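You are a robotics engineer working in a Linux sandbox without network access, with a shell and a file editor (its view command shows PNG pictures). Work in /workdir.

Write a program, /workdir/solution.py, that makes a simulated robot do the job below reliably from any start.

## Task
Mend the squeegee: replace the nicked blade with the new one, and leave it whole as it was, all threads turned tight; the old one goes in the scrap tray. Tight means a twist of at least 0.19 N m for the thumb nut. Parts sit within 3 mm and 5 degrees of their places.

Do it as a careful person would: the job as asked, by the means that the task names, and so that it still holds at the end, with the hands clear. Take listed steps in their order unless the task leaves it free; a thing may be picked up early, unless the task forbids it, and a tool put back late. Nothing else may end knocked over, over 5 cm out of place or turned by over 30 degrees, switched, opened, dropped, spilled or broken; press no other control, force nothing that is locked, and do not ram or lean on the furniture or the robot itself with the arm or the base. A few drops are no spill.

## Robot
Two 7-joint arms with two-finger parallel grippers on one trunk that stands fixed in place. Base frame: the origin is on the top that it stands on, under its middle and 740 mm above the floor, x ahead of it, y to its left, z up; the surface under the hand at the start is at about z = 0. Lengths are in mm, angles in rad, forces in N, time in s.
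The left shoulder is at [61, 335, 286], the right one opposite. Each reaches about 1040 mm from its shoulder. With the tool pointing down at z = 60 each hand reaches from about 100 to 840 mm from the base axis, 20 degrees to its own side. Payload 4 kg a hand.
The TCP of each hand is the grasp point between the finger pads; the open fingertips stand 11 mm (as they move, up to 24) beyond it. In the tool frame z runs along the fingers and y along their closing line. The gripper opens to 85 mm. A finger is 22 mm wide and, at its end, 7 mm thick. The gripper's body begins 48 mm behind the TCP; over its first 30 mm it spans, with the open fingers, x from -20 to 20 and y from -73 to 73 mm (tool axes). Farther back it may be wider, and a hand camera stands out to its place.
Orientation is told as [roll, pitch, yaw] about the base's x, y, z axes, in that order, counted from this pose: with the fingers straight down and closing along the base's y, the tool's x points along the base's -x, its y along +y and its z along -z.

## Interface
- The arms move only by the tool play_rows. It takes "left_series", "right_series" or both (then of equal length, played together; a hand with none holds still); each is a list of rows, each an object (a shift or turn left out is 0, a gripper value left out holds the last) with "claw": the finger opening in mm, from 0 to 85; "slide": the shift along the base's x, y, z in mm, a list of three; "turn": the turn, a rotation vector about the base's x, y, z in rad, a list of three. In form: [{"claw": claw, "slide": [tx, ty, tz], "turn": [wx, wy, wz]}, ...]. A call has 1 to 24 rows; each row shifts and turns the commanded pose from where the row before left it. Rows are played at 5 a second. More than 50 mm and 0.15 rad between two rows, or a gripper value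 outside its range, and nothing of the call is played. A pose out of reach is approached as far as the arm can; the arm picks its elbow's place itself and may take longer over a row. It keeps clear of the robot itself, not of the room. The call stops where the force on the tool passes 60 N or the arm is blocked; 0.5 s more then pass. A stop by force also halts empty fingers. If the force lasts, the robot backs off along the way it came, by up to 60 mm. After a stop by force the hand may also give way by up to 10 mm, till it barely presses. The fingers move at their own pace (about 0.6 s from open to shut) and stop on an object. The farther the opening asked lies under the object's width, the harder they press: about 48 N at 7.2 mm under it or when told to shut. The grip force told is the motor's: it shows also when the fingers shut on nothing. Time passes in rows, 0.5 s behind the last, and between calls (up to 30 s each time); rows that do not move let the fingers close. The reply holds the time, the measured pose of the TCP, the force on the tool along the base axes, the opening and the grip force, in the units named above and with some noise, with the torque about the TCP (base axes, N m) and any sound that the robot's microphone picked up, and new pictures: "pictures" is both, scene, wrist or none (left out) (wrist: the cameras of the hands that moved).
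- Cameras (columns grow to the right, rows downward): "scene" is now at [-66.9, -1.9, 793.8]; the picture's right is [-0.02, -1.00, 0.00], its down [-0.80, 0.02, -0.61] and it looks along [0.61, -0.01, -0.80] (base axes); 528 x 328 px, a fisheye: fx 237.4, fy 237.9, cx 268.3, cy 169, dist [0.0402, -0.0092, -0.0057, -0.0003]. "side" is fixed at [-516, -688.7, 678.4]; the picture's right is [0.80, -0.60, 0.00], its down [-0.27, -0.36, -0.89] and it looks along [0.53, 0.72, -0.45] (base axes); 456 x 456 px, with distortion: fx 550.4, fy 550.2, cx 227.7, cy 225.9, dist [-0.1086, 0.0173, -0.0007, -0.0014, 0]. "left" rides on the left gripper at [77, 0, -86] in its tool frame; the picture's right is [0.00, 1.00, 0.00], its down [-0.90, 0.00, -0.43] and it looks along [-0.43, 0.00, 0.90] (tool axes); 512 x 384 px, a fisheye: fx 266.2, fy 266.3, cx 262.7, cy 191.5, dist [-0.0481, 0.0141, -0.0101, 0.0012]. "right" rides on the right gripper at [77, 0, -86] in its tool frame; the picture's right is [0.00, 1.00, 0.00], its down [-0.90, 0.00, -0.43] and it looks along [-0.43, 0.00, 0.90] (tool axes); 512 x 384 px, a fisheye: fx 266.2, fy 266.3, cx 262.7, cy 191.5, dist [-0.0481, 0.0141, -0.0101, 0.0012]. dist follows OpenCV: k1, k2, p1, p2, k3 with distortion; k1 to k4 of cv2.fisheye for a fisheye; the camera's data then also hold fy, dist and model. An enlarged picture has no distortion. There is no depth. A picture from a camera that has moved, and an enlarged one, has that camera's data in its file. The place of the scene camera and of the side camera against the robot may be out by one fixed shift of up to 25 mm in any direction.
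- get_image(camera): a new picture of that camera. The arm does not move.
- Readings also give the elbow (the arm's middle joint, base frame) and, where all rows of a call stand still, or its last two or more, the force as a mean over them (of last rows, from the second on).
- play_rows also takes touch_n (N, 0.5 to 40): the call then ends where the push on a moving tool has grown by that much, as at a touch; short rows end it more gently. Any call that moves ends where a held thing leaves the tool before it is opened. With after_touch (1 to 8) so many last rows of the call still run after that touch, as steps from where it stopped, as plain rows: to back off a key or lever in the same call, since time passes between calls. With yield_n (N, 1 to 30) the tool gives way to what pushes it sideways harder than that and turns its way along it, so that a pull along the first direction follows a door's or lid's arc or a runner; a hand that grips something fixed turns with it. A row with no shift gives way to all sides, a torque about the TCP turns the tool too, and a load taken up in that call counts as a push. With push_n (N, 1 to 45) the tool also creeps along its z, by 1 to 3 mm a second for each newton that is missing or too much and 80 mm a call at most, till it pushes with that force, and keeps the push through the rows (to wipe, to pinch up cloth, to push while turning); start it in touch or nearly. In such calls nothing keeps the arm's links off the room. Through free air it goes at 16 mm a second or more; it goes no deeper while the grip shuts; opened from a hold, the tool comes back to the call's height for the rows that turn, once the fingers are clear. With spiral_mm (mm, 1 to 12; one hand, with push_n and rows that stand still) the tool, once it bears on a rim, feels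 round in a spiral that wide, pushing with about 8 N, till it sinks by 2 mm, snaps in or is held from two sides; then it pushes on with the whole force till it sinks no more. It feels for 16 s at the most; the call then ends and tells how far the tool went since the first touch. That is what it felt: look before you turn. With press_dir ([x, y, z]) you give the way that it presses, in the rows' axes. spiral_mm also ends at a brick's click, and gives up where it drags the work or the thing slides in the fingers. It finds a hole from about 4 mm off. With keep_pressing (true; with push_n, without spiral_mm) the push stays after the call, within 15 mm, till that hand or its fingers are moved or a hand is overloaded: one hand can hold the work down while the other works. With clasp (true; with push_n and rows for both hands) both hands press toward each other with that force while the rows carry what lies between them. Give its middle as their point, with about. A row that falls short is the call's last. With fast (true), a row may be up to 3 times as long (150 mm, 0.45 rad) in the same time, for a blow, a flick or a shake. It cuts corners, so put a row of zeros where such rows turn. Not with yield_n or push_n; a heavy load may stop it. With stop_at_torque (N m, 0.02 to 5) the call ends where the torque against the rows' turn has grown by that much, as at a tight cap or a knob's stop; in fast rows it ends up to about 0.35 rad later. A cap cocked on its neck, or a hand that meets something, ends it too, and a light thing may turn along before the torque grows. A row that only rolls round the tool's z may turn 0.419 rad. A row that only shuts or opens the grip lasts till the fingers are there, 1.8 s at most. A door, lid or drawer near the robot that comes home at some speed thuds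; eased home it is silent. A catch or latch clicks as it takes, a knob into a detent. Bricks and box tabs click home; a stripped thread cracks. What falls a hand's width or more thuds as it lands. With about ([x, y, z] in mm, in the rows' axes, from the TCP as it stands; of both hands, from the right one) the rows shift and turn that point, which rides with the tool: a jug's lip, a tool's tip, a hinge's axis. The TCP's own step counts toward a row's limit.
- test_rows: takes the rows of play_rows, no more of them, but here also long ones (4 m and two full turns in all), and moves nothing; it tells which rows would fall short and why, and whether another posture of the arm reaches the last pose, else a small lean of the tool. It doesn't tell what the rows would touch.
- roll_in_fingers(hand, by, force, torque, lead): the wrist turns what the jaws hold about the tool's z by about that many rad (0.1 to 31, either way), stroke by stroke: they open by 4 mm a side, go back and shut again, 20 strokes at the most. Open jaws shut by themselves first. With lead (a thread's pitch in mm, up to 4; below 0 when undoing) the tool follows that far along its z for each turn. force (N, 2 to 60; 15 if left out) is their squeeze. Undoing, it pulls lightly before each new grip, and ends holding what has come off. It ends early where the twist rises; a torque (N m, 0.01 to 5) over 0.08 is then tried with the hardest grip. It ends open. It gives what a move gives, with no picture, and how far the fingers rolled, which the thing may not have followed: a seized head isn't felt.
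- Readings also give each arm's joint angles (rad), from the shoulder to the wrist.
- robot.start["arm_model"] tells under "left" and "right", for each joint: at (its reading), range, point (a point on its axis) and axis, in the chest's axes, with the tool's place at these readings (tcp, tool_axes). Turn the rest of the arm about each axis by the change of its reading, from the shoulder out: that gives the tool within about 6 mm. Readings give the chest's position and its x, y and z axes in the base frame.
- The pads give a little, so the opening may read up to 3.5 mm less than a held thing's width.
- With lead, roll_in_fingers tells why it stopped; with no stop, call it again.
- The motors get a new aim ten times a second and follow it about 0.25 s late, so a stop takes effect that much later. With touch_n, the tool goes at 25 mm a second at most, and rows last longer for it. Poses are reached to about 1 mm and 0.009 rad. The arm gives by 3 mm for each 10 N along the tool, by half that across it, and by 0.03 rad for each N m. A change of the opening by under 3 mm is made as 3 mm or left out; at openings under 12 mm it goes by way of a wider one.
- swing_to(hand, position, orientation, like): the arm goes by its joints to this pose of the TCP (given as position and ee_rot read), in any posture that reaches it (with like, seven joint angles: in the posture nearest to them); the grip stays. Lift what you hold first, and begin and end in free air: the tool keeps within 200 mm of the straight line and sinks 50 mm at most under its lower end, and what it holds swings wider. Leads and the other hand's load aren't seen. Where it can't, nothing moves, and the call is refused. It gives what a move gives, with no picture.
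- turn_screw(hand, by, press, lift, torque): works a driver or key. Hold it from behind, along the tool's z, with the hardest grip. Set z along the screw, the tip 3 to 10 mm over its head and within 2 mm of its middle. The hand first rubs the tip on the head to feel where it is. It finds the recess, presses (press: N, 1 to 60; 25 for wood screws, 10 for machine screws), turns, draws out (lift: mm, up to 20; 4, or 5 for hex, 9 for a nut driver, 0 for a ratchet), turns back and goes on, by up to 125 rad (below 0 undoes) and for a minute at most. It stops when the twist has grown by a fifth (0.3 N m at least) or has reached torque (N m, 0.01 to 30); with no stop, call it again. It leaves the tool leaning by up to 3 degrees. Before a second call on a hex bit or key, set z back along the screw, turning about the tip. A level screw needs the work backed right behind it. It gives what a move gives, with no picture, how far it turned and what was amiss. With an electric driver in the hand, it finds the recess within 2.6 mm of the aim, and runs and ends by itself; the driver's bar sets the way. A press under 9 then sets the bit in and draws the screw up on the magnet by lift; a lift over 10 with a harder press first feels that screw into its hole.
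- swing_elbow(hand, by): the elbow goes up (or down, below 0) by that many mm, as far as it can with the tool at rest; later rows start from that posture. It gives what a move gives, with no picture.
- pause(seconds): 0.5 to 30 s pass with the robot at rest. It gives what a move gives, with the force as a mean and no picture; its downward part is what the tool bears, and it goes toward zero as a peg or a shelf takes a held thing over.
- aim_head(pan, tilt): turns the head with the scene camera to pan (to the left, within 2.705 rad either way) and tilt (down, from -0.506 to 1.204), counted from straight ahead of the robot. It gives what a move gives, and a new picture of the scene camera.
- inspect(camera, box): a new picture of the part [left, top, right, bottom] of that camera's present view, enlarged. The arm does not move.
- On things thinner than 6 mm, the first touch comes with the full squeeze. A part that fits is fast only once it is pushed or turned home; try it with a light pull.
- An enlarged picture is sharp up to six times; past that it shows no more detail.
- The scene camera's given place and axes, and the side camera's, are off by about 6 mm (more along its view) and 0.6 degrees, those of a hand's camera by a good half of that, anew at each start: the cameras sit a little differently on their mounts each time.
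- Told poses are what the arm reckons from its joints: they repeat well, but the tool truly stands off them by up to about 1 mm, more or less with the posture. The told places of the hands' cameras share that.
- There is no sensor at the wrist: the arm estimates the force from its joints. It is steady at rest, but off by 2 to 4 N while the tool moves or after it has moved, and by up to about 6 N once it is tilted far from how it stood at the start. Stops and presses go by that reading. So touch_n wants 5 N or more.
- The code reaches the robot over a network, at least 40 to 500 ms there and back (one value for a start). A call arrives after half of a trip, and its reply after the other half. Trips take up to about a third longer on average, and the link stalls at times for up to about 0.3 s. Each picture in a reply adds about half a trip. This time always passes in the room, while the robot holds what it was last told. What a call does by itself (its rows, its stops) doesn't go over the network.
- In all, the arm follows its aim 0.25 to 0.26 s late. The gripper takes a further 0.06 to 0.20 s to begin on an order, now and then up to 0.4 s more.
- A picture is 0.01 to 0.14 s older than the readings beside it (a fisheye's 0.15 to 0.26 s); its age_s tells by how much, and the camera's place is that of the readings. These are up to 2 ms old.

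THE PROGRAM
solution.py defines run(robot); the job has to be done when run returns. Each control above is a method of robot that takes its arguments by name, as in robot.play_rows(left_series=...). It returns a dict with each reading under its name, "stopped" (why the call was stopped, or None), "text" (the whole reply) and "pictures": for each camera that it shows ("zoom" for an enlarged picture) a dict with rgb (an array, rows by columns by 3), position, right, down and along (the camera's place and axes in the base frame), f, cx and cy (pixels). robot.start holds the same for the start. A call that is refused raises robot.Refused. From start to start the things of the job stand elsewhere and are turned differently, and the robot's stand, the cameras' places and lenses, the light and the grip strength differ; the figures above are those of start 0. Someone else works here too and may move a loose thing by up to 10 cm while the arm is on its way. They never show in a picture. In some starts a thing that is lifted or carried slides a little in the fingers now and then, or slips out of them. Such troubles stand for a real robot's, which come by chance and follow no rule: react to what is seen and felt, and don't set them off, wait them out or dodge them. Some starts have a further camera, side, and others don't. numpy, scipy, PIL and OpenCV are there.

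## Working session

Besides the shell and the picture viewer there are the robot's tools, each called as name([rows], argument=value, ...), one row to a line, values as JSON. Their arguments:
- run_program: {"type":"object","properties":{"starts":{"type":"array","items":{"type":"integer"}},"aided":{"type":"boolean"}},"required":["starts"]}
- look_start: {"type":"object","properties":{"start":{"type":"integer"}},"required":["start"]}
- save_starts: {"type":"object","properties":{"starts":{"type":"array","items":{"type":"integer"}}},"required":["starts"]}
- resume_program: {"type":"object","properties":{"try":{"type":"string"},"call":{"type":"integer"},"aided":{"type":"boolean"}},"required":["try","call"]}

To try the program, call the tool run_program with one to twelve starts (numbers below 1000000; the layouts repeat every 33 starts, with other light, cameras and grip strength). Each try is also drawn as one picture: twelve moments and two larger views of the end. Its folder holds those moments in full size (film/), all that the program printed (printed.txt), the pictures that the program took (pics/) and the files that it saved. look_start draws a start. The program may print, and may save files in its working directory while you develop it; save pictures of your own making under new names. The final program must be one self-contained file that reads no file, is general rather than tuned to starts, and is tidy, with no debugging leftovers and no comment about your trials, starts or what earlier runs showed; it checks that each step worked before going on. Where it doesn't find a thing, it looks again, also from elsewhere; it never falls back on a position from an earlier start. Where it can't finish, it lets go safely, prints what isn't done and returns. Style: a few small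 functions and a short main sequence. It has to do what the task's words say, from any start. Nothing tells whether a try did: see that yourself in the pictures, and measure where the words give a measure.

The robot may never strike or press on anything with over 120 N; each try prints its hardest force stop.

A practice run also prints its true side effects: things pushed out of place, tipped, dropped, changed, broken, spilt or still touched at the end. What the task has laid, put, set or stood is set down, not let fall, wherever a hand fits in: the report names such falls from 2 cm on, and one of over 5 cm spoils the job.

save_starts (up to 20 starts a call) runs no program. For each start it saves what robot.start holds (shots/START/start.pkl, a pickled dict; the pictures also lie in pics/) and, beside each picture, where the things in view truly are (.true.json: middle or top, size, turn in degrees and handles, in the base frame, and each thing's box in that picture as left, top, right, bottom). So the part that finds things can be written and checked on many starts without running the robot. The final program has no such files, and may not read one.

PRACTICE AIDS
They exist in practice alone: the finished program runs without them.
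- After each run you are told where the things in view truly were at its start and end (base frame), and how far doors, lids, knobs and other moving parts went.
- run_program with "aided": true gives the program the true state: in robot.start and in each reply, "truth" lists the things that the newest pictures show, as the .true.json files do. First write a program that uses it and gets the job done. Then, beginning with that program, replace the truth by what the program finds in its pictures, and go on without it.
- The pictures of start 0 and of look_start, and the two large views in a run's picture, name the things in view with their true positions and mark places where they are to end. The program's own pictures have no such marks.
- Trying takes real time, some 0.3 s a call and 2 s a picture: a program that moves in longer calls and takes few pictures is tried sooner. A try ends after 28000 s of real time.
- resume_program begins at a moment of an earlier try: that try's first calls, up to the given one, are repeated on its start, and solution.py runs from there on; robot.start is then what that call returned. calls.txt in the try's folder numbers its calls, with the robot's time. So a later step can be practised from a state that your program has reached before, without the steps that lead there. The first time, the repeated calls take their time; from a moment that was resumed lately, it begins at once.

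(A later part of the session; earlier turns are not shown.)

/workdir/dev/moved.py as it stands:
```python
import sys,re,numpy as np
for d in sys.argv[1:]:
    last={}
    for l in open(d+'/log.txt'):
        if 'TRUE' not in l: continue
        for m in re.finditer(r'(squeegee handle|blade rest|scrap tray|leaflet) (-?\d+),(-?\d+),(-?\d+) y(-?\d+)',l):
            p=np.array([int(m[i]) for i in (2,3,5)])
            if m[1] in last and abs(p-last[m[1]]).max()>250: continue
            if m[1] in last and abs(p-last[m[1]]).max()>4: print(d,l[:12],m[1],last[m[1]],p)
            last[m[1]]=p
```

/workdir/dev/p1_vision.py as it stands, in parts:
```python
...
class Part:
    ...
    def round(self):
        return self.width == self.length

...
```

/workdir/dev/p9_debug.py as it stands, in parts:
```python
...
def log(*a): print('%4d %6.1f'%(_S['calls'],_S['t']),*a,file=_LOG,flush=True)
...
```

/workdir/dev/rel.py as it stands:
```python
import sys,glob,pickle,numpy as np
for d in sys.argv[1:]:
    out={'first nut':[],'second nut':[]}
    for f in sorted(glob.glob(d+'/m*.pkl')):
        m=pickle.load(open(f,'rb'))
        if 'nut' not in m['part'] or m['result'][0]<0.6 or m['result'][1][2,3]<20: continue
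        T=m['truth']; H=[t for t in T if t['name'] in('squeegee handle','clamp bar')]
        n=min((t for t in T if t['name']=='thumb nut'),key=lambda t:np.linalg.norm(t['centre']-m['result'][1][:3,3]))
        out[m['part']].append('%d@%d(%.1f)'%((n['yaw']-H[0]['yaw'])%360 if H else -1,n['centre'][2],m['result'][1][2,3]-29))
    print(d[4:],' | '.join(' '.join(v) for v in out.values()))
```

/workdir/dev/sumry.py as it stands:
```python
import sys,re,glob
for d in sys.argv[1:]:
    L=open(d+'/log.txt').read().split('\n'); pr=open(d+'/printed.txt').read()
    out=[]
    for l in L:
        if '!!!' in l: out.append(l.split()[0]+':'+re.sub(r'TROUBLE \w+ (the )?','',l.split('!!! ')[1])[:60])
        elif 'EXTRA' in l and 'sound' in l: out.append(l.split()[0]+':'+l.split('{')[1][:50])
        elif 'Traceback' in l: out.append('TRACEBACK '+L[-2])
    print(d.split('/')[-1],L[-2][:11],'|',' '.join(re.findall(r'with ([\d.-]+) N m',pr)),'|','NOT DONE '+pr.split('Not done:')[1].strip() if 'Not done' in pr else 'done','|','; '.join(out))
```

run_program(starts=[17,20,21,22,23,24,25,26,27,28], aided=true)

```text
start 17: the program ran to its end; ended at 1487 s after 682 calls; force stops 0; side effects: none; picture: runs/022_start17/film.png
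truly, at the start (base frame, mm): squeegee handle middle [327.0, -128.0, 18.0], turned -138.0 degrees; new blade middle [147.0, 161.0, 17.0], turned -87.0 degrees; clamp bar middle [305.0, -104.0, 25.0], turned -138.0 degrees; thumb nut middle [351.0, -62.0, 36.0], turned -138.0 degrees; thumb nut middle [258.0, -145.0, 36.0], turned -138.0 degrees; nicked blade middle [296.0, -94.0, 16.0], turned -138.0 degrees; scrap top [345.0, -412.0, 4.0], turned -100.0 degrees; leaflet middle [580.0, -83.0, 133.0], turned -89.0 degrees; screen ink pot middle [620.0, -588.0, 65.0], turned -102.0 degrees; scrap tray middle [345.0, -412.0, 15.0], turned -100.0 degrees
truly, at the end (base frame, mm): squeegee handle middle [327.0, -131.0, 18.0], turned -138.0 degrees; new blade middle [297.0, -98.0, 16.0], turned -138.0 degrees; clamp bar middle [306.0, -108.0, 25.0], turned -138.0 degrees; thumb nut middle [278.0, -78.0, 29.0], turned -98.0 degrees; thumb nut middle [260.0, -117.0, 30.0], turned 20.0 degrees; nicked blade middle [346.0, -413.0, 9.0], turned -100.0 degrees; scrap top [345.0, -412.0, 4.0], turned -100.0 degrees; cloud piece middle [344.0, -983.0, 12.0], turned -78.0 degrees; relief ink tin middle [620.0, -812.0, 35.0], turned -84.0 degrees; screen ink pot middle [620.0, -588.0, 65.0], turned -102.0 degrees; headland piece middle [232.0, -975.0, 12.0], turned -73.0 degrees
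Setback: the first nut is not in the fingers.
Setback: the first nut is not in the fingers.
Setback: the first nut is not in the fingers.
Setback: the first nut does not go down to its place.
Setback: the first nut is not in the fingers.
Setback: something is in the fingers' way at the first nut.
Setback: the first nut is not in the fingers.
Setback: something is in the fingers' way at the first nut.
Setback: the first nut is not in the fingers.
Setback: the first nut is not in the fingers.
Setback: something is in the fingers' way at the first nut.
Setback: something is in the fingers' way at the first nut.
Not done: tighten first nut
Not done: tighten second nut

start 20: the program ran to its end; ended at 2650 s after 1333 calls; force stops 0; side effects: none; picture: runs/022_start20/film.png
truly, at the start (base frame, mm): squeegee handle middle [219.0, -26.0, 18.0], turned -92.0 degrees; new blade middle [164.0, 259.0, 17.0], turned -82.0 degrees; clamp bar middle [186.0, -25.0, 25.0], turned -92.0 degrees; thumb nut middle [189.0, 37.0, 36.0], turned -92.0 degrees; thumb nut middle [184.0, -87.0, 36.0], turned -92.0 degrees; nicked blade middle [173.0, -25.0, 16.0], turned -92.0 degrees; scrap top [324.0, -377.0, 4.0], turned -101.0 degrees; leaflet middle [480.0, 21.0, 133.0], turned -85.0 degrees; scrap tray middle [324.0, -377.0, 15.0], turned -101.0 degrees; screen ink pot middle [620.0, -538.0, 65.0], turned -102.0 degrees
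truly, at the end (base frame, mm): squeegee handle middle [219.0, -24.0, 18.0], turned -94.0 degrees; new blade middle [174.0, -20.0, 16.0], turned -94.0 degrees; clamp bar middle [187.0, -22.0, 25.0], turned -94.0 degrees; thumb nut middle [212.0, -34.0, 26.0], turned 16.0 degrees; thumb nut middle [182.0, -83.0, 36.0], turned 114.0 degrees; nicked blade middle [451.0, -517.0, 9.0], turned -103.0 degrees; scrap top [432.0, -491.0, 4.0], turned -104.0 degrees; cloud piece middle [344.0, -933.0, 12.0], turned -78.0 degrees; headland piece middle [233.0, -925.0, 12.0], turned -73.0 degrees; relief ink tin middle [620.0, -762.0, 35.0], turned -84.0 degrees; scrap tray middle [432.0, -491.0, 15.0], turned -104.0 degrees; screen ink pot middle [620.0, -538.0, 65.0], turned -102.0 degrees; sky piece middle [330.0, -1054.0, 12.0], turned -99.0 degrees; relief ink tin middle [640.0, -882.0, 28.0], turned -67.0 degrees
Setback: the second nut is not in the fingers.
Setback: something is in the fingers' way at the clamp bar.
Setback: something is in the fingers' way at the nicked blade.
Setback: the nicked blade is not in the fingers.
Setback: the nicked blade is not in the fingers.
Setback: the nicked blade does not go down to its place.
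Setback: the nicked blade does not go down to its place.
Setback: the new blade is not in the fingers.
Setback: the new blade is not in the fingers.
Setback: the clamp bar does not go down to its place.
Setback: the first nut does not go down to its place.
The first nut resists with 0.31 N m.
Setback: something is in the fingers' way at the second nut.
Setback: the second nut is not where it should be.
Setback: the second nut is not where it should be.
Setback: something is in the fingers' way at the second nut.
Setback: the second nut is not where it should be.
Setback: the second nut is not where it should be.
Setback: something is in the fingers' way at the second nut.
Setback: the second nut is not where it should be.
Setback: the second nut is not where it should be.
Setback: something is in the fingers' way at the second nut.
Not done: tighten second nut

start 21: the program ran to its end; ended at 2920 s after 1352 calls; force stops 0; side effects: none; picture: runs/022_start21/film.png
truly, at the start (base frame, mm): squeegee handle middle [262.0, 74.0, 18.0], turned -47.0 degrees; new blade middle [293.0, 331.0, 17.0], turned -105.0 degrees; clamp bar middle [238.0, 51.0, 25.0], turned -47.0 degrees; thumb nut middle [195.0, 96.0, 36.0], turned -47.0 degrees; thumb nut middle [280.0, 6.0, 36.0], turned -47.0 degrees; nicked blade middle [228.0, 42.0, 16.0], turned -47.0 degrees; scrap top [325.0, -298.0, 4.0], turned -97.0 degrees; leaflet middle [512.0, 8.0, 133.0], turned -90.0 degrees; blade rest middle [293.0, 331.0, 6.0], turned -105.0 degrees; scrap tray middle [325.0, -298.0, 15.0], turned -97.0 degrees; screen ink pot middle [570.0, -438.0, 65.0], turned -102.0 degrees
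truly, at the end (base frame, mm): squeegee handle middle [264.0, 81.0, 18.0], turned -45.0 degrees; new blade middle [232.0, 48.0, 16.0], turned -46.0 degrees; clamp bar middle [241.0, 58.0, 25.0], turned -45.0 degrees; thumb nut middle [285.0, 14.0, 36.0], turned -45.0 degrees; thumb nut middle [197.0, 102.0, 36.0], turned -135.0 degrees; nicked blade middle [324.0, -297.0, 9.0], turned -97.0 degrees; scrap top [325.0, -298.0, 4.0], turned -97.0 degrees; cloud piece middle [294.0, -833.0, 12.0], turned -78.0 degrees; headland piece middle [182.0, -825.0, 12.0], turned -73.0 degrees; relief ink tin middle [570.0, -662.0, 35.0], turned -84.0 degrees; sky piece middle [279.0, -954.0, 12.0], turned -99.0 degrees; relief ink tin middle [590.0, -782.0, 28.0], turned -67.0 degrees; hull piece middle [169.0, -962.0, 12.0], turned -104.0 degrees
Setback: the first nut is not in the fingers.
Setback: the hand was stopped while turning the second nut.
Setback: the second nut is not in the fingers.
Setback: the clamp bar is not in the fingers.
Setback: the clamp bar is not in the fingers.
Setback: the new blade is not in the fingers.
Setback: the clamp bar is not in the fingers.
Setback: the first nut is not in the fingers.
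Setback: the first nut is not in the fingers.
Setback: the first nut is not in the fingers.
Setback: the first nut is not in the fingers.
Setback: the first nut is not in the fingers.
Setback: something is in the fingers' way at the first nut.
Setback: something is in the fingers' way at the first nut.
The first nut resists with 0.27 N m.
Setback: the second nut is not in the fingers.
Setback: the second nut is not in the fingers.
Setback: the second nut is not in the fingers.
Setback: the second nut is not in the fingers.
The second nut resists with -0.05 N m.
The second nut resists with 0.02 N m.
The second nut resists with 0.31 N m.

start 22: the program ran to its end; ended at 1127 s after 484 calls; force stops 0; side effects: none; picture: runs/022_start22/film.png
truly, at the start (base frame, mm): squeegee handle middle [277.0, -27.0, 18.0], turned -125.0 degrees; new blade middle [250.0, 292.0, 17.0], turned -90.0 degrees; clamp bar middle [250.0, -8.0, 25.0], turned -125.0 degrees; thumb nut middle [285.0, 43.0, 36.0], turned -125.0 degrees; thumb nut middle [214.0, -59.0, 36.0], turned -125.0 degrees; nicked blade middle [239.0, 0.0, 16.0], turned -125.0 degrees; scrap top [246.0, -350.0, 4.0], turned -71.0 degrees; leaflet middle [539.0, -58.0, 133.0], turned -88.0 degrees; screen ink pot middle [620.0, -488.0, 65.0], turned -102.0 degrees; scrap tray middle [246.0, -350.0, 15.0], turned -71.0 degrees; blade rest middle [250.0, 292.0, 6.0], turned -90.0 degrees
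truly, at the end (base frame, mm): squeegee handle middle [303.0, -42.0, 18.0], turned -119.0 degrees; new blade middle [250.0, 292.0, 17.0], turned -90.0 degrees; clamp bar middle [286.0, -45.0, 23.0], turned -119.0 degrees; thumb nut middle [382.0, -119.0, 8.0], turned 104.0 degrees; thumb nut middle [158.0, 72.0, 8.0], turned 106.0 degrees; nicked blade middle [263.0, -19.0, 16.0], turned -119.0 degrees; scrap top [246.0, -350.0, 4.0], turned -71.0 degrees; cloud piece middle [344.0, -883.0, 12.0], turned -78.0 degrees; headland piece middle [232.0, -875.0, 12.0], turned -73.0 degrees; relief ink tin middle [620.0, -712.0, 35.0], turned -84.0 degrees; sky piece middle [330.0, -1004.0, 12.0], turned -99.0 degrees; hull piece middle [220.0, -1012.0, 12.0], turned -104.0 degrees; relief ink tin middle [640.0, -832.0, 28.0], turned -67.0 degrees
Setback: the clamp bar is not in the fingers.
Setback: the clamp bar is not where it should be.
Setback: the clamp bar is not in the fingers.
Setback: something is in the fingers' way at the clamp bar.
Setback: something is in the fingers' way at the clamp bar.
Setback: something is in the fingers' way at the clamp bar.
Setback: something is in the fingers' way at the clamp bar.
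Setback: something is in the fingers' way at the clamp bar.
Setback: something is in the fingers' way at the clamp bar.
Setback: something is in the fingers' way at the clamp bar.
Not done: take off clamp bar
Not done: scrap nicked blade
Not done: mount new blade
Not done: mount clamp bar
Not done: tighten first nut
Not done: tighten second nut

start 23: the program ran to its end; ended at 1716 s after 760 calls; force stops 0; side effects: none; picture: runs/022_start23/film.png
truly, at the start (base frame, mm): squeegee handle middle [349.0, 26.0, 18.0], turned -61.0 degrees; new blade middle [309.0, 327.0, 17.0], turned -57.0 degrees; clamp bar middle [320.0, 9.0, 25.0], turned -61.0 degrees; thumb nut middle [289.0, 63.0, 36.0], turned -61.0 degrees; thumb nut middle [350.0, -45.0, 36.0], turned -61.0 degrees; nicked blade middle [308.0, 3.0, 16.0], turned -61.0 degrees; scrap top [303.0, -344.0, 4.0], turned -90.0 degrees; leaflet middle [571.0, -6.0, 133.0], turned -88.0 degrees; blade rest middle [309.0, 327.0, 6.0], turned -57.0 degrees; scrap tray middle [303.0, -344.0, 15.0], turned -90.0 degrees; screen ink pot middle [620.0, -488.0, 65.0], turned -102.0 degrees
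truly, at the end (base frame, mm): squeegee handle middle [350.0, 26.0, 18.0], turned -60.0 degrees; new blade middle [311.0, 3.0, 16.0], turned -60.0 degrees; clamp bar middle [322.0, 9.0, 25.0], turned -60.0 degrees; thumb nut middle [290.0, 64.0, 36.0], turned 152.0 degrees; thumb nut middle [353.0, -44.0, 36.0], turned 137.0 degrees; nicked blade middle [301.0, -345.0, 9.0], turned -89.0 degrees; scrap top [303.0, -344.0, 4.0], turned -90.0 degrees; cloud piece middle [344.0, -883.0, 12.0], turned -78.0 degrees; headland piece middle [232.0, -875.0, 12.0], turned -73.0 degrees; relief ink tin middle [620.0, -712.0, 35.0], turned -84.0 degrees; sky piece middle [330.0, -1004.0, 12.0], turned -99.0 degrees; hull piece middle [220.0, -1012.0, 12.0], turned -104.0 degrees; relief ink tin middle [640.0, -832.0, 28.0], turned -67.0 degrees
Setback: the nicked blade is not in the fingers.
Setback: the nicked blade is not in the fingers.
Setback: the new blade is not in the fingers.
The first nut resists with 0.31 N m.
Setback: the second nut is not in the fingers.
Setback: the second nut does not go down to its place.
The second nut resists with 0.39 N m.

start 24: the program ran to its end; ended at 836 s after 332 calls; force stops 0; side effects: none; picture: runs/022_start24/film.png
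truly, at the start (base frame, mm): squeegee handle middle [350.0, -186.0, 18.0], turned -52.0 degrees; new blade middle [120.0, -33.0, 17.0], turned -106.0 degrees; clamp bar middle [324.0, -206.0, 25.0], turned -52.0 degrees; thumb nut middle [286.0, -157.0, 36.0], turned -52.0 degrees; thumb nut middle [362.0, -255.0, 36.0], turned -52.0 degrees; nicked blade middle [313.0, -214.0, 16.0], turned -52.0 degrees; scrap top [294.0, -544.0, 4.0], turned -94.0 degrees; leaflet middle [593.0, -170.0, 133.0], turned -88.0 degrees; scrap tray middle [294.0, -544.0, 15.0], turned -94.0 degrees; blade rest middle [120.0, -33.0, 6.0], turned -106.0 degrees; screen ink pot middle [620.0, -688.0, 65.0], turned -102.0 degrees
truly, at the end (base frame, mm): squeegee handle middle [374.0, -168.0, 18.0], turned -56.0 degrees; new blade middle [120.0, -33.0, 17.0], turned -106.0 degrees; clamp bar middle [353.0, -161.0, 22.0], turned -56.0 degrees; thumb nut middle [263.0, -10.0, 8.0], turned -169.0 degrees; thumb nut middle [408.0, -42.0, 8.0], turned 177.0 degrees; nicked blade middle [336.0, -194.0, 16.0], turned -56.0 degrees; scrap top [294.0, -544.0, 4.0], turned -94.0 degrees; scrap tray middle [294.0, -544.0, 15.0], turned -94.0 degrees; screen ink pot middle [620.0, -688.0, 65.0], turned -102.0 degrees; relief ink tin middle [620.0, -912.0, 35.0], turned -84.0 degrees
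Setback: the clamp bar is not in the fingers.
Setback: something is in the fingers' way at the clamp bar.
Setback: something is in the fingers' way at the clamp bar.
Setback: something is in the fingers' way at the clamp bar.
Setback: something is in the fingers' way at the clamp bar.
Setback: something is in the fingers' way at the clamp bar.
Setback: something is in the fingers' way at the clamp bar.
Setback: something is in the fingers' way at the clamp bar.
Setback: something is in the fingers' way at the clamp bar.
Setback: something is in the fingers' way at the clamp bar.
Not done: take off clamp bar
Not done: scrap nicked blade
Not done: mount new blade
Not done: mount clamp bar
Not done: tighten first nut
Not done: tighten second nut

start 25: the program ran to its end; ended at 1603 s after 667 calls; force stops 0; side effects: none; picture: runs/022_start25/film.png
truly, at the start (base frame, mm): squeegee handle middle [345.0, -98.0, 18.0], turned -134.0 degrees; new blade middle [132.0, 96.0, 17.0], turned -70.0 degrees; clamp bar middle [321.0, -74.0, 25.0], turned -134.0 degrees; thumb nut middle [365.0, -30.0, 36.0], turned -134.0 degrees; thumb nut middle [278.0, -119.0, 36.0], turned -134.0 degrees; nicked blade middle [312.0, -65.0, 16.0], turned -134.0 degrees; scrap top [283.0, -381.0, 4.0], turned -98.0 degrees; screen ink pot middle [620.0, -588.0, 65.0], turned -102.0 degrees; leaflet middle [590.0, -21.0, 133.0], turned -87.0 degrees; scrap tray middle [283.0, -381.0, 15.0], turned -98.0 degrees
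truly, at the end (base frame, mm): squeegee handle middle [349.0, -98.0, 18.0], turned -135.0 degrees; new blade middle [317.0, -65.0, 16.0], turned -135.0 degrees; clamp bar middle [326.0, -75.0, 25.0], turned -135.0 degrees; thumb nut middle [369.0, -31.0, 36.0], turned -6.0 degrees; thumb nut middle [282.0, -118.0, 36.0], turned 75.0 degrees; nicked blade middle [284.0, -382.0, 9.0], turned -99.0 degrees; scrap top [283.0, -381.0, 4.0], turned -98.0 degrees; cloud piece middle [344.0, -983.0, 12.0], turned -78.0 degrees; relief ink tin middle [620.0, -812.0, 35.0], turned -84.0 degrees; headland piece middle [233.0, -975.0, 12.0], turned -73.0 degrees; screen ink pot middle [620.0, -588.0, 65.0], turned -102.0 degrees
Setback: the second nut is not in the fingers.
Setback: the second nut is not in the fingers.
Setback: the new blade is not in the fingers.
Setback: the new blade is not in the fingers.
The first nut resists with 0.26 N m.
The second nut resists with 0.31 N m.

start 26: the program ran to its end; ended at 2024 s after 1071 calls; force stops 0; side effects: none; picture: runs/022_start26/film.png
truly, at the start (base frame, mm): squeegee handle middle [308.0, 31.0, 18.0], turned -14.0 degrees; new blade middle [340.0, 308.0, 17.0], turned -77.0 degrees; clamp bar middle [300.0, -1.0, 25.0], turned -14.0 degrees; thumb nut middle [240.0, 14.0, 36.0], turned -14.0 degrees; thumb nut middle [360.0, -16.0, 36.0], turned -14.0 degrees; nicked blade middle [297.0, -14.0, 16.0], turned -14.0 degrees; scrap top [249.0, -316.0, 4.0], turned -117.0 degrees; leaflet middle [540.0, 9.0, 133.0], turned -90.0 degrees; blade rest middle [340.0, 308.0, 6.0], turned -77.0 degrees; scrap tray middle [249.0, -316.0, 15.0], turned -117.0 degrees; screen ink pot middle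 [620.0, -488.0, 65.0], turned -102.0 degrees
truly, at the end (base frame, mm): squeegee handle middle [313.0, 34.0, 18.0], turned -15.0 degrees; new blade middle [301.0, -10.0, 16.0], turned -15.0 degrees; clamp bar middle [305.0, 3.0, 25.0], turned -15.0 degrees; thumb nut middle [245.0, 18.0, 36.0], turned -108.0 degrees; thumb nut middle [365.0, -13.0, 36.0], turned 78.0 degrees; nicked blade middle [250.0, -316.0, 9.0], turned -117.0 degrees; scrap top [249.0, -316.0, 4.0], turned -117.0 degrees; cloud piece middle [344.0, -883.0, 12.0], turned -78.0 degrees; headland piece middle [232.0, -875.0, 12.0], turned -73.0 degrees; relief ink tin middle [620.0, -712.0, 35.0], turned -84.0 degrees; sky piece middle [329.0, -1004.0, 12.0], turned -99.0 degrees; relief ink tin middle [640.0, -832.0, 28.0], turned -67.0 degrees; hull piece middle [219.0, -1012.0, 12.0], turned -104.0 degrees
Setback: the second nut is not in the fingers.
Setback: the second nut is not in the fingers.
Setback: the nicked blade is not in the fingers.
Setback: the first nut is not in the fingers.
The first nut resists with 0.04 N m.
The first nut resists with 0.07 N m.
The first nut resists with 0.33 N m.
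The second nut resists with 0.00 N m.
The second nut resists with 0.01 N m.
The second nut resists with 0.25 N m.

start 27: the program ran to its end; ended at 1525 s after 633 calls; force stops 0; side effects: none; picture: runs/022_start27/film.png
truly, at the start (base frame, mm): squeegee handle middle [307.0, 44.0, 18.0], turned -34.0 degrees; new blade middle [274.0, 300.0, 17.0], turned -109.0 degrees; clamp bar middle [289.0, 16.0, 25.0], turned -34.0 degrees; thumb nut middle [238.0, 51.0, 36.0], turned -34.0 degrees; thumb nut middle [340.0, -19.0, 36.0], turned -34.0 degrees; nicked blade middle [281.0, 6.0, 16.0], turned -34.0 degrees; scrap top [304.0, -276.0, 4.0], turned -81.0 degrees; leaflet middle [570.0, -95.0, 133.0], turned -91.0 degrees; scrap tray middle [304.0, -276.0, 15.0], turned -81.0 degrees; blade rest middle [274.0, 300.0, 6.0], turned -109.0 degrees; screen ink pot middle [620.0, -488.0, 65.0], turned -102.0 degrees
truly, at the end (base frame, mm): squeegee handle middle [299.0, 23.0, 18.0], turned -53.0 degrees; new blade middle [263.0, -6.0, 16.0], turned -53.0 degrees; clamp bar middle [273.0, 2.0, 25.0], turned -53.0 degrees; thumb nut middle [236.0, 52.0, 36.0], turned 144.0 degrees; thumb nut middle [311.0, -47.0, 36.0], turned 154.0 degrees; nicked blade middle [304.0, -277.0, 9.0], turned -81.0 degrees; scrap top [305.0, -276.0, 4.0], turned -81.0 degrees; cloud piece middle [344.0, -883.0, 12.0], turned -78.0 degrees; headland piece middle [232.0, -875.0, 12.0], turned -73.0 degrees; relief ink tin middle [620.0, -712.0, 35.0], turned -84.0 degrees; sky piece middle [329.0, -1004.0, 12.0], turned -99.0 degrees; hull piece middle [219.0, -1012.0, 12.0], turned -104.0 degrees; relief ink tin middle [640.0, -832.0, 28.0],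 turned -67.0 degrees
Setback: the clamp bar is not in the fingers.
Setback: the new blade is not in the fingers.
Setback: the new blade is not in the fingers.
The first nut resists with 0.34 N m.
Setback: the second nut is not in the fingers.
The second nut resists with 0.43 N m.

start 28: the program ran to its end; ended at 1511 s after 594 calls; force stops 0; side effects: none; picture: runs/022_start28/film.png
truly, at the start (base frame, mm): squeegee handle middle [244.0, 169.0, 18.0], turned -24.0 degrees; new blade middle [302.0, 417.0, 17.0], turned -64.0 degrees; clamp bar middle [230.0, 138.0, 25.0], turned -24.0 degrees; thumb nut middle [174.0, 164.0, 36.0], turned -24.0 degrees; thumb nut middle [287.0, 113.0, 36.0], turned -24.0 degrees; nicked blade middle [225.0, 127.0, 16.0], turned -24.0 degrees; scrap top [232.0, -89.0, 4.0], turned -167.0 degrees; leaflet middle [531.0, 101.0, 133.0], turned -78.0 degrees; blade rest middle [302.0, 417.0, 6.0], turned -64.0 degrees; scrap tray middle [232.0, -89.0, 15.0], turned -167.0 degrees
truly, at the end (base frame, mm): squeegee handle middle [246.0, 173.0, 18.0], turned -24.0 degrees; new blade middle [227.0, 131.0, 16.0], turned -24.0 degrees; clamp bar middle [232.0, 143.0, 25.0], turned -24.0 degrees; thumb nut middle [176.0, 168.0, 36.0], turned -180.0 degrees; thumb nut middle [289.0, 118.0, 36.0], turned -164.0 degrees; nicked blade middle [230.0, -88.0, 9.0], turned 14.0 degrees; scrap top [232.0, -89.0, 4.0], turned -167.0 degrees; cloud piece middle [344.0, -783.0, 12.0], turned -78.0 degrees; headland piece middle [232.0, -775.0, 12.0], turned -73.0 degrees; sky piece middle [329.0, -904.0, 12.0], turned -99.0 degrees; hull piece middle [219.0, -912.0, 12.0], turned -104.0 degrees; relief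 ink tin middle [620.0, -612.0, 35.0], turned -84.0 degrees; relief ink tin middle [640.0, -732.0, 28.0], turned -67.0 degrees
Setback: the nicked blade is not in the fingers.
Setback: the nicked blade is not in the fingers.
The first nut resists with 0.26 N m.
The second nut resists with 0.30 N m.
```

```bash
cd /workdir/runs; python3 ../dev/rel.py 022_start{20,21,23,25,26,27,28} | sed 's/0@36([-0-9.]*) //g'; cat > ../dev/tq.py <<'E'
import sys,re
for d in sys.argv[1:]:
    out=d[4:]; a=None
    for l in open(d+'/log.txt'):
        m=re.search(r"\. [lr] (\d+) (\{.*?\})? \[(.*?)\] .* Tz (\S+) gap",l)
        if m and m[1]=='4' and m[2] and 'push' in m[2]: a=float(m[4])
        elif m and a is not None: out+=' %d'%round(100*(a-float(m[4]))); a=None
        if 'twist_tight' in l: out+=' |%s|'%l.split()[0]
    print(out)
E
python3 ../dev/tq.py 022_start{20,21,23,25,26,27,28}; python3 ../dev/moved.py 022_start{20,27}
```

```text
start20 242@42(6.2) 241@42(6.1) 208@36(0.1) | 251@42(6.2)
start20 5 -1 27 18 5 7 9 4 1 -8 7 36 53 -11 7 21 20 38 18 31 17 39 |1022|
start21 -7 14 -13 -2 9 46 36 27 |868| -5 4 0 1 1 -14 -1 4 -7 14 -11 -2 -1 18 3 0 1 4 0 -2 -6 -5 -5 -2 -4 -1 -8 -12 -5 -3 |1156| 1 -4 2 7 5 5 -6 0 -2 0 -6 2 3 3 -1 7 4 1 -7 5 4 -2 -8 6 -2 -2 2 -2 2 2 |1263| 3 1 -15 5 1 8 -6 0 0 3 5 -10 -11 4 4 2 32 44 31 |1337|
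start23 -2 -11 2 6 -4 2 -1 1 1 2 4 5 4 5 12 4 10 35 31 34 |522| 5 -3 0 4 -4 1 -1 5 8 39 48 15 22 40 |745|
start25 4 -10 -1 -1 2 0 0 10 13 -2 6 7 9 33 43 26 |536| 1 5 3 -9 4 1 -2 3 -1 5 15 5 3 1 4 31 36 43 |652|
start26 -7 7 -12 11 -7 14 6 12 -12 9 0 3 -4 -12 14 -5 13 5 3 2 1 8 -3 -3 -11 8 4 9 3 -5 |545| 3 -1 -8 10 12 -7 13 21 0 -17 -4 15 11 2 9 6 0 -1 -1 3 8 2 9 4 7 0 2 8 13 7 |652| 1 8 3 10 -7 3 18 4 -3 -1 -1 14 1 14 4 21 58 5 33 57 |729| 11 9 8 6 -13 14 2 -9 -11 11 -1 1 10 10 -2 -2 4 3 11 -3 -2 -7 -2 11 9 2 0 -5 -10 3 |869| 2 3 -2 2 7 -9 18 5 -6 -6 20 -13 -7 5 -4 3 7 5 1 0 -4 2 -3 0 2 1 1 1 3 5 |976| 2 4 8 2 2 -8 1 -5 3 1 4 13 -1 1 -3 28 25 43 |1047|
start27 14 7 3 1 -19 -3 14 6 -2 4 22 36 18 55 34 |480| 2 4 3 1 2 -1 3 6 2 3 5 43 55 50 |608|
start28 -1 -10 -8 -12 2 -16 5 -4 -3 -1 -6 2 -1 -12 0 -10 17 -3 4 39 40 26 |440| -2 4 -18 3 1 9 -8 -2 -9 -4 0 -3 0 -2 0 33 13 44 30 |579|
022_start20  407  993.8  scrap tray [ 326 -376  -10] [ 341 -423  -10]
022_start20  433 1041.1  leaflet [480  21   5] [511 135   0]
022_start20  435 1046.0  leaflet [511 135   0] [522 136   1]
022_start20  486 1140.7  leaflet [522 136   2] [531 135   3]
022_start20  487 1144.0  leaflet [531 135   3] [536 136   4]
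022_start20  512 1182.8  scrap tray [ 341 -426  -11] [ 403 -359  -14]
022_start20  513 1185.2  scrap tray [ 403 -359  -14] [ 432 -489  -14]
022_start20  558 1262.4  leaflet [536 136   4] [547 195  -2]
022_start20  561 1267.5  leaflet [547 196  -2] [603 210  -7]
022_start27  605 1482.3  squeegee handle [306  46  55] [299  22  37]Traceback (most recent call last):
  File "/workdir/runs/../dev/rel.py", line 8, in <module>
    n=min((t for t in T if t['name']=='thumb nut'),key=lambda t:np.linalg.norm(t['centre']-m['result'][1][:3,3]))
ValueError: min() iterable argument is empty
```

```bash
cd /workdir/runs; cat > ../dev/lg <<'E'
#!/bin/sh
# lg run from to [grep pattern] [width]
awk -v a=$2 -v b=$3 '$1>=a && $1<=b' /workdir/runs/$1/log.txt | grep -E "${4:-.}" | grep -v reaches | sed -E 's/^ *([0-9]+) +[0-9.]+/\1/; s/\{.touch_n.: 7\}/touch/; s/\{.push_n[^}]*\}/push/; s/,\[[^]]*\]\) *(\(.*s\))?$/)/; s/ j \[[^]]*\]//; s/ +/ /g; s/squeegee //; s/thumb //g; s/\.0\b//g; s/, /,/g' | cut -c1-${5:-170}
E
chmod +x ../dev/lg; ../dev/lg 022_start26 400 740 'measure first|run_nut|lower|TROUBLE|twist_t' | head -20; ../dev/lg 022_start26 425 560 TRUE | grep -o 'nut [0-9]*,[-0-9]*,[34][0-9] y[-0-9]* t[0-9]*' | awk '{printf "%s %s %s; ", $2,$3,$4}' | cut -c1-900; echo; ../dev/lg 022_start27 599 607
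```

```text
414 !!! TROUBLE bring the first nut is not in the fingers
423 measure first nut [293.3 -69.9 0 0 0 76.1] -> (1.01,[297 -76.1 -5.4 0 0 76.1])
442 lower right [362.9 -16.3 35 0 0 76.1] -> -4.51 
450 measure first nut [362.9 -16.3 30.5 0 0 75.9] -> (1.02,[362.5 -16.5 29.8 0 0 75.9])
545 twist_tight first nut -> 0.04 
557 measure first nut [362.9 -16.2 29 0 0 75.7] -> (1.02,[363.1 -16.4 27.2 0 0 75.7])
652 twist_tight first nut -> 0.07 
664 measure first nut [363.1 -15.4 29 0 0 75.7] -> (1.00,[363.7 -15.8 25 0 0 75.7])
729 twist_tight first nut -> 0.33 
362,-16,42 y186 t180; 363,-17,42 y186 t179; 363,-17,42 y156 t180; 363,-19,42 y156 t180; 362,-18,42 y128 t179; 362,-18,42 y128 t180; 362,-18,42 y99 t180; 361,-18,42 y99 t180; 362,-18,42 y71 t180; 362,-18,42 y41 t180; 361,-18,42 y13 t180; 361,-18,42 y-16 t180; 361,-18,42 y-44 t180; 362,-18,42 y-73 t180; 362,-18,41 y259 t180; 362,-17,41 y230 t180; 362,-17,41 y202 t180; 362,-17,41 y173 t180; 362,-17,41 y144 t180; 362,-17,41 y116 t180; 362,-17,41 y88 t180; 362,-17,41 y59 t180; 362,-17,41 y60 t180; 362,-17,41 y31 t180; 362,-17,41 y2 t180; 362,-17,41 y-26 t180; 362,-17,41 y-54 t180; 362,-17,41 y-82 t179; 362,-17,41 y-82 t180; 362,-16,40 y249 t180; 362,-17,40 y249 t180; 362,-17,40 y220 t180; 363,-17,40 y192 t180; 362,-16,40 y163 t180; 362,-16,40 y134 t180; 363,-16,40 y105 t180; 363,-16,40 y77 t180; 363,-16,40 y49 t180; 

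599 . l 4 push [236,53.4,56.6] [0.002,0.004,1.796] F [-4.6,0.9,8.5] Tz 0.23 gap 24.8 42 
599 TRUE nut 236,54,36 y268 t0
600 . l 3 [235.9,54.1,57.4] [0,-0.005,1.786] F [-2.6,0.5,0.4] Tz -0.2 gap 35.5 0 
601 . l 5 [236,54.3,56.9] [0,-0.003,2.449] F [-0.5,-0.3,2.6] Tz -0.01 gap 35.5 0 
602 . l 4 push [236.2,53.3,56.3] [0.002,0.002,1.954] F [-2.9,1.2,11.3] Tz 0.49 gap 25.3 41.8 
602 TRUE nut 236,54,36 y253 t0
603 . l 3 [236.4,54.4,56.2] [0,-0.007,1.941] F [-1,1.6,2.4] Tz -0.06 gap 36 0.2 
604 . l 5 [235.5,54.4,57] [0.005,-0.002,2.599] F [0.1,1.3,2.1] Tz 0 gap 36 0.1 
605 . l 4 push [235.1,51.9,56.5] [0.005,0.004,2.118] F [-1,0.1,9.5] Tz 0.47 gap 25.3 41.8 
605 TRUE handle 299,22,18 y37 t0; new blade 263,-6,16 y37 t0; clamp bar 273,2,25 y37 t0; nut 236,52,36 y234 t0; nut 311,-47,36 y244 t0
606 . l 3 [235.1,53.8,56.5] [0.003,0.003,2.107] F [-0.1,1.9,1.4] Tz -0.03 gap 36 0.1 
606 TRUE handle 299,23,18 y37 t0
607 . l 5 [235.2,55.8,58] [0.002,-0.002,2.765] F [-0.2,2.1,1.8] Tz -0.12 gap 36 0 
```

```bash
cd /workdir/runs; python3 ../dev/sumry.py 022_* | sed -E "s/is not in the fingers/SLIP/g; s/([0-9]+):INJECT [a-z ]+; [0-9]+:[a-z ]+ SLIP/i/g; s/[0-9]+:something is in the fingers' way at the [a-z ]+/W/g" | cut -c1-260; ../dev/lg 022_start20 403 408 '\. |TRUE|!!!' 200;  ../dev/lg 022_start20 431 436 '\. |TRUE|!!!|take' 230; ../dev/lg 022_start20 511 513 '\. |TRUE|!!!|take' 230
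```

```text
022_start17  682 1486.9 |  | NOT DONE tighten first nut | i; i; i; 459:first nut does not go down to its place; i; W; i; W; i; i; W; W
022_start20 1333 2650.0 | 0.31 | NOT DONE tighten second nut | i; W; W; i; i; 431:nicked blade does not go down to its place; 510:nicked blade does not go down to its place; i; i; 784:clamp bar does not go down to its place; 896:first nut does not go down to i
022_start21 1352 2919.9 | 0.27 -0.05 0.02 0.31 | done | i; 179:hand was stopped while turning the second nut; i; i; i; i; i; i; i; i; i; i; W; W; i; i; i; i
022_start22  484 1127.1 |  | NOT DONE take off clamp bar | i; 247:clamp bar is not where it should be; 338:clamp bar SLIP; W; W; W; W; W; W; W
022_start23  760 1716.4 | 0.31 0.39 | done | i; i; i; i; 642:second nut does not go down to its place
022_start24  332  835.9 |  | NOT DONE take off clamp bar | i; W; W; W; W; W; W; W; W; W
022_start25  667 1602.8 | 0.26 0.31 | done | i; i; i; i
022_start26 1071 2023.8 | 0.04 0.07 0.33 0.00 0.01 0.25 | done | i; i; i; i
022_start27  633 1525.4 | 0.34 0.43 | done | i; i; i; i
022_start28  594 1511.3 | 0.26 0.30 | done | i; i
403 . l 3 [307.7,-328.6,62.6] [-0.002,0.169,1.395] F [3,1.3,0.7] Tz 0.05 gap 66.2 0.1 
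404 . l 10 touch [307.7,-328.9,42.1] [-0.002,0.169,1.395] F [1,0.5,0.4] Tz 0.09 gap 66.2 0.1 
405 . l 2 [307.5,-329,42.2] [0,0.17,1.389] F [1.5,-0.6,1.2] Tz -0.21 gap 59 40.6 
405 TRUE scrap tray 327,-377,15 y-11 t0
406 . l 7 [307.9,-328.4,67.9] [0.002,0.166,1.395] F [1.7,-1,-9.2] Tz -0.14 gap 59 41.2 
406 TRUE nicked blade 308,-333,48 y-10 t8; scrap tray 326,-376,36 y-10 t4
407 . l 4 [323.9,-371.4,67.2] [0,0.298,1.386] F [2,1.4,-3.9] Tz -0.14 gap 59 41.5 
407 TRUE nicked blade 324,-378,48 y-11 t0; scrap tray 341,-423,41 y-10 t8
408 . l 21 touch [324.3,-372.8,42.3] [-0.009,0.304,1.382] F [2.7,-0.7,2.3] Tz -0.18 gap 58.7 41.1 stopped in row 16 (left hand): the force on the tool changed by as much as was asked; the commanded po
408 TRUE nicked blade 324,-380,23 y-10 t7; scrap tray 343,-423,15 y-10 t0
431 !!! TROUBLE set_down the nicked blade does not go down to its place
432 . l 1 [324.6,-366.4,69.2] [0.003,0.791,1.375] F [4.1,-0.6,-4.4] Tz -0.45 gap 59 40.7 
432 TRUE nicked blade 323,-381,50 y-11 t8; scrap tray 341,-426,41 y-11 t2
433 . l 24 [327.1,-11.3,66.8] [0,0.906,1.374] F [5.3,-0.6,-2.4] Tz -0.72 gap 59 40.9 
433 TRUE nicked blade 325,-28,49 y-11 t8; scrap tray 343,-73,40 y-11 t1; leaflet 511,135,133 y0 t0
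434 . l 2 [327.5,18.2,66.3] [-0.002,0.918,1.374] F [2.9,-0.3,-2.4] Tz -0.35 gap 59 40.7 
434 TRUE nicked blade 326,1,49 y-11 t7; scrap tray 344,-44,40 y-11 t1
435 . l 24 touch [327.8,18.4,40.1] [-0.009,0.921,1.367] F [4,1.1,2.6] Tz -0.41 gap 58.7 40.2 stopped in row 16 (left hand): the force on the tool changed by as much as was asked; the commanded pose now lies on the row's line,as fa
435 TRUE handle 220,-27,18 y-2 t0; nut 212,-37,25 y106 t140; nicked blade 326,1,23 y-11 t7; scrap tray 344,-43,15 y-11 t0; leaflet 522,136,133 y1 t0
436 . l 10 touch [327.9,18.5,40.1] [-0.009,0.921,1.367] F [3.6,1.5,3.9] Tz -0.53 gap 58.7 41.5 stopped in row 3 (left hand): the force on the tool changed by as much as was asked; the commanded pose now lies on the row's line,as f
436 TRUE scrap tray 345,-43,15 y-11 t0
511 . r 1 [351.8,-2,74] [-0.007,-0.244,-1.773] F [1.2,0.6,-1.6] Tz -0.3 gap 56.2 40.4 
511 TRUE nicked blade 343,-40,42 y-13 t12
512 . r 24 [431.6,-349,71.4] [-0.005,-0.267,-1.773] F [0.6,2,0.2] Tz -0.17 gap 56.2 41 
512 TRUE nicked blade 422,-387,37 y-13 t15; scrap tray 403,-359,15 y-14 t0
513 . r 9 [460.5,-479.6,70.2] [-0.007,-0.271,-1.775] F [0.6,1.7,0.2] Tz -0.24 gap 56.2 40.3 
513 TRUE nicked blade 451,-518,36 y-14 t14; scrap tray 432,-489,15 y-14 t0
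```

```bash
cd /workdir/runs; cat > ../dev/odd.py <<'E'
import sys,re,numpy as np
for d in sys.argv[1:]:
    out=[]; started=False; quiet=-99; held=None
    for l in open(d+'/log.txt'):
        if not l[:4].strip().isdigit(): continue
        n=int(l.split()[0])
        if '>> take_off' in l: started=True
        if '!!!' in l: quiet=n
        m=re.search(r'>> grasp \w+ (\w+ \w+)',l)
        if m: held=m[1]
        if '>> release' in l: held=None
        m=re.search(r'(measure [a-z ]+|fit v\d+) \[(.*?)\] -> \((?:([\d.-]+),)?\[(.*?)\](?:,([\d.]+)\))?',l)
        if m and started and n>quiet+40:
            a,b=np.array(m[2].split(),float),np.array(m[4].split(),float); q=float(m[3] or m[5])
            if q<0.66 or np.abs(a-b)[:3].max()>3.5 or (np.abs(a-b)[3:].max()>2 and 'nut' not in m[1]): out.append('%d %s %s %s %.2f'%(n,m[1].replace('measure ',''),held or '',(b-a).round(0).astype(int),q))
    print(d[4:],' '.join('; '.join(out).split()))
E
python3 ../dev/odd.py 019_* | cut -c1-420; ../dev/lg 019_start0 344 354 '\. |TRUE|!!!|grasp|fit' 200; ../dev/lg 019_start19 266 271 '\. |TRUE|!!!|grasp|fit' 200;  ../dev/lg 022_start21 178 179 '\. |!!!' 250
```

```text
start0 96 first nut [0 1 7 0 0 0] 1.00; 166 second nut [0 1 6 0 0 0] 1.01; 248 fit v046 nicked blade [-2 -2 6 0 0 0] 0.87; 581 handle [ 3 2 0 0 0 -2] 0.92
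start1 88 first nut [1 1 6 0 0 0] 1.01; 137 second nut [0 2 6 0 0 0] 1.01
start10 107 first nut [1 0 5 0 0 0] 0.98; 117 fit v029 first nut [0 6 1 0 0 0] 0.87; 155 second nut [0 1 6 0 0 0] 0.98; 596 handle [ 4 -3 0 0 0 0] 0.38; 660 handle [ 0 -3 0 0 0 2] 0.43
start11 91 first nut [1 1 6 0 0 0] 0.97; 138 second nut [0 2 6 0 0 0] 1.01; 210 fit v046 nicked blade [-4 -3 8 0 0 0] 0.81; 489 fit v112 new blade [ 0 0 -6 -1 0 0] 0.98; 834 handle [-2 1 0 0 0 -2] 0.96
start12 88 first nut [0 0 6 0 0 0] 1.00; 136 second nut [-1 1 6 0 0 0] 1.01; 206 fit v043 nicked blade [-3 1 4 0 0 0] 0.83
start13 115 first nut [0 1 7 0 0 0] 0.98; 163 second nut [0 2 6 0 0 0] 0.97; 235 fit v054 nicked blade [-4 -3 5 1 0 1] 0.83
start14 94 first nut [0 1 6 0 0 0] 1.01; 141 second nut [-1 1 6 0 0 0] 1.00; 216 fit v046 nicked blade [-3 -1 6 0 0 0] 0.87
start15 118 first nut [0 0 6 0 0 0] 1.00; 166 second nut [0 0 6 0 0 0] 1.02; 176 fit v040 second nut [-5 -6 0 0 0 0] 0.92
start16 98 first nut [0 1 6 0 0 0] 1.01; 146 second nut [0 1 6 0 0 0] 1.01; 218 fit v048 nicked blade [-1 -4 4 1 0 0] 0.89; 361 handle [ 6 6 0 0 0 -4] 0.97; 416 handle [3 4 0 0 0 0] 0.43; 479 handle [ 8 7 0 0 0 -9] 0.99
start17 99 first nut [ 0 -1 6 0 0 0] 1.01; 147 second nut [ 1 -1 6 0 0 0] 1.01; 217 fit v048 nicked blade [-4 2 7 1 0 1] 0.83
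start19 80 first nut [0 1 6 0 0 0] 1.01; 128 second nut [0 1 6 0 0 0] 1.01; 140 fit v029 second nut [ 2 -5 1 0 0 0] 0.80; 200 fit v043 nicked blade [-4 -2 6 0 0 0] 0.89
start9 109 first nut [0 1 6 0 0 0] 1.00; 158 second nut [0 1 6 0 0 0] 0.96
345 . r 12 [231.6,193.4,145.9] [0,0.002,-1.063] F [-1.9,-2.5,3.5] Tz 0.16 gap 85.1 0 
348 >> grasp right new blade [-13 -11.1 24 0 -34.4 90]
349 . r 9 [329.6,457.9,80.1] [-0.002,0.599,-2.167] F [0.4,-3.4,1.6] Tz 0.29 gap 65.9 0 
351 fit v068 [346.3 460.3 0.8 0 0 -34.4] -> ([347 460.5 0.8 0 0 -34.2],0.99)
352 . r 3 [329.3,459.1,44.1] [-0.002,0.597,-2.167] F [0.4,-2.6,1.1] Tz 0.41 gap 65.9 0.2 
352 TRUE new blade 343,545,5 y-35 t0
353 . r 10 touch [329.9,460.4,29] [-0.011,0.604,-2.175] F [-0.3,-3.1,7.4] Tz 0.32 gap 66.6 1 
353 TRUE new blade 343,546,4 y-35 t0
354 . r 2 [330.9,462,33.1] [-0.018,0.607,-2.178] F [-0.3,-2.9,10] Tz 0.16 gap 41.6 1.5 
354 TRUE new blade 359,541,4 y-37 t0
354 !!! TROUBLE grasp the new blade is not in the fingers
266 fit v060 [153.4 154.3 12 0 0 0.4] -> ([153.6 154 12 0 0 0.3],0.94)
267 . r 3 [140.9,153,53.5] [0.002,-0.002,-1.567] F [0.7,-0.9,1.4] Tz 0.11 gap 66 0.1 
268 . r 10 touch [141.3,153.6,33.4] [0.002,-0.002,-1.567] F [0.7,-0.4,1.4] Tz 0.06 gap 66.3 0.1 
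269 . r 2 [141.3,153.5,33.3] [0.002,-0.002,-1.567] F [1.1,-1.3,2.6] Tz 0.08 gap 56.1 37.5 
269 TRUE new blade 142,154,17 y0 t0
270 . r 9 [141.2,153.8,68.1] [0.002,0,-1.567] F [0,-0.5,0.4] Tz -0.12 gap 56.1 38 
270 TRUE new blade 142,154,51 y0 t0
271 . r 19 [172.1,90.8,67.7] [0,0.004,-1.454] F [-0.4,0.3,1.8] Tz -0.04 gap 37.7 0 stopped in row 5 (right hand): the held thing left the tool; the commanded pose is now the measured one
271 TRUE new blade 217,104,5 y-29 t0
271 !!! TROUBLE bring the new blade is not in the fingers
178 . r 24 push [195.7,96,57.1] [-0.002,-0.002,2.304] F [1,0.9,-0.2] Tz -0.01 gap 35.9 0.1 
179 . r 24 push [195,95.9,57] [-0.002,0,-3.114] F [2.1,0,0.4] Tz 0.13 gap 35.9 0 stopped in row 23 (right hand): the arm was blocked (arm near the robot's body); the commanded pose is now the measured one
179 !!! TROUBLE run_nut the hand was stopped while turning the second nut
```

```bash
cd /workdir/runs; grep -E '^ 17[89] .*\. r' 022_start21/log.txt | sed 's/.* j //' | cut -c1-30; ../dev/lg 019_start10 113 121 '\. |TRUE|fit|lower' 120; ../dev/lg 019_start15 173 180 'TRUE|fit|lower' 120 ; ../dev/lg 019_start11 485 495 'TRUE|fit|lower' 120; echo; for d in 019_* 022_*; do grep -E ' lower .* (35|21|12)\.0 -?0.0 -?0.0' $d/log.txt | sed 's/.*-> //' | tr -d '\n'; echo -n '| '; done
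```

```text
[-1.4 -0.9 -2.2 -1.3] 
[-1.4 -0.9 -2.2 -0.4] stopped 
113 . r 10 touch [291.3,-138.8,59.8] [0.002,-0.001,-1.277] F [0.7,-0.7,1] Tz 0.24 gap 36.4 0 
114 . r 2 [291.2,-138.6,60.1] [0.002,-0.001,-1.277] F [0.1,-0.8,1.7] Tz 0.13 gap 25.2 36 
114 TRUE nut 255,-19,36 y17 t0; nut 291,-138,42 y263 t0
115 . r 3 [291,-138.5,71.6] [0.002,-0.001,-1.277] F [0.4,-1.8,-0.2] Tz 0.02 gap 25.2 36 
115 TRUE nut 290,-138,54 y263 t0
116 TRUE nut 291,-138,54 y263 t0
117 fit v029 [290.6 -137.5 46.1 0 0 16.6] -> ([291.6 -138 46.1 0 0 16.6],0.86)
117 fit v029 [271.9 -78.4 0 0 0 16.6] -> ([271.6 -72.5 0.6 -0 0 16.6],0.87)
118 . r 13 [426.6,-1.8,70.3] [0.002,-0.001,-1.277] F [1.1,-0.9,0.2] Tz 0.13 gap 25.2 35.8 
118 TRUE nut 426,-1,53 y263 t0
119 . r 24 touch [426.8,-1.3,25.4] [0.002,-0.001,-1.277] F [-0.5,-0.3,1.4] Tz 0.14 gap 25.2 36 stopped in row 24 (right 
119 TRUE nut 426,-1,8 y263 t0
119 lower right [426.4 -0.9 0 0 0 16.6] -> 0.23 
120 . r 1 [426.8,-1.3,25.4] [0.002,-0.001,-1.277] F [-0.3,-0.1,1] Tz 0.13 gap 36 0.1 
120 TRUE nut 426,-1,8 y264 t0
121 . r 5 [425.9,-1.7,110.4] [0.002,-0.001,-1.277] F [0.3,-1.4,0.8] Tz -0.04 gap 36 0.2 
121 TRUE nut 255,-19,36 y17 t0
173 TRUE nut 275,97,42 y208 t1
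174 TRUE nut 275,96,53 y208 t1
175 TRUE nut 274,96,53 y208 t1
176 fit v040 [274.8 96.2 45.8 0 0 -41.7] -> ([274.5 96.6 45.8 0 0 -41.7],0.78)
176 fit v040 [233 50.3 0 0 0 -41.7] -> ([228.3 43.9 0.4 0 0 -41.4],0.92)
177 TRUE nut 350,-82,53 y208 t1
178 TRUE nut 351,-82,8 y208 t0
178 lower left [349.6 -82 0 0 0 -41.7] -> 0.55 
486 TRUE new blade 252,322,50 y3 t0
487 TRUE new blade 197,-10,45 y0 t2
489 fit v112 [210.7 -10.4 46.1 -0.2 -0.1 -0.2] -> ([210.8 -10.6 40.3 -1.3 -0.1 -0.3],0.98)
489 fit v112 [250.4 -10.8 0 0 0 -0.4] -> ([251 -10.9 0 0 0 -0.5],0.86)
490 TRUE new blade 238,-10,50 y0 t0
491 TRUE new blade 238,-10,17 y0 t0
491 lower right [251 -10.9 12 0 0 -0.5] -> -0.19 
492 TRUE new blade 238,-10,16 y0 t0

0.39 -0.27 -1.01 0.23 | 0.18 -0.82 -0.15 0.70 | -0.25 0.38 0.18 -0.20 | -0.19 -0.52 0.06 0.20 | 0.81 -0.41 -0.30 0.09 | 0.56 -0.53 0.32 0.36 | -0.00 -0.84 0.81 -0.36 | 0.69 -0.90 -0.10 0.41 | 0.50 -0.40 1.38 -0.13 | | -0.01 -0.28 0.12 1.05 | 0.28 -1.12 0.65 0.53 | 0.60 -0.14 4.73 4.53 2.23 4.53 4.73 | 0.24 6.76 14.72 7.70 7.41 7.76 -1.26 3.75 3.95 3.85 3.95 1.55 -0.80 | -0.09 15.01 15.54 0.24 -0.99 0.24 -3.89 | | 0.55 -0.82 1.13 0.58 4.42 3.82 2.32 4.12 3.72 0.25 | | 1.31 -0.29 0.09 -0.61 | 0.85 -0.91 -4.51 -2.71 | 1.45 0.05 -0.82 -0.48 | 0.49 -0.52 -0.27 3.52 3.12 3.12 3.32 0.82 | 
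```

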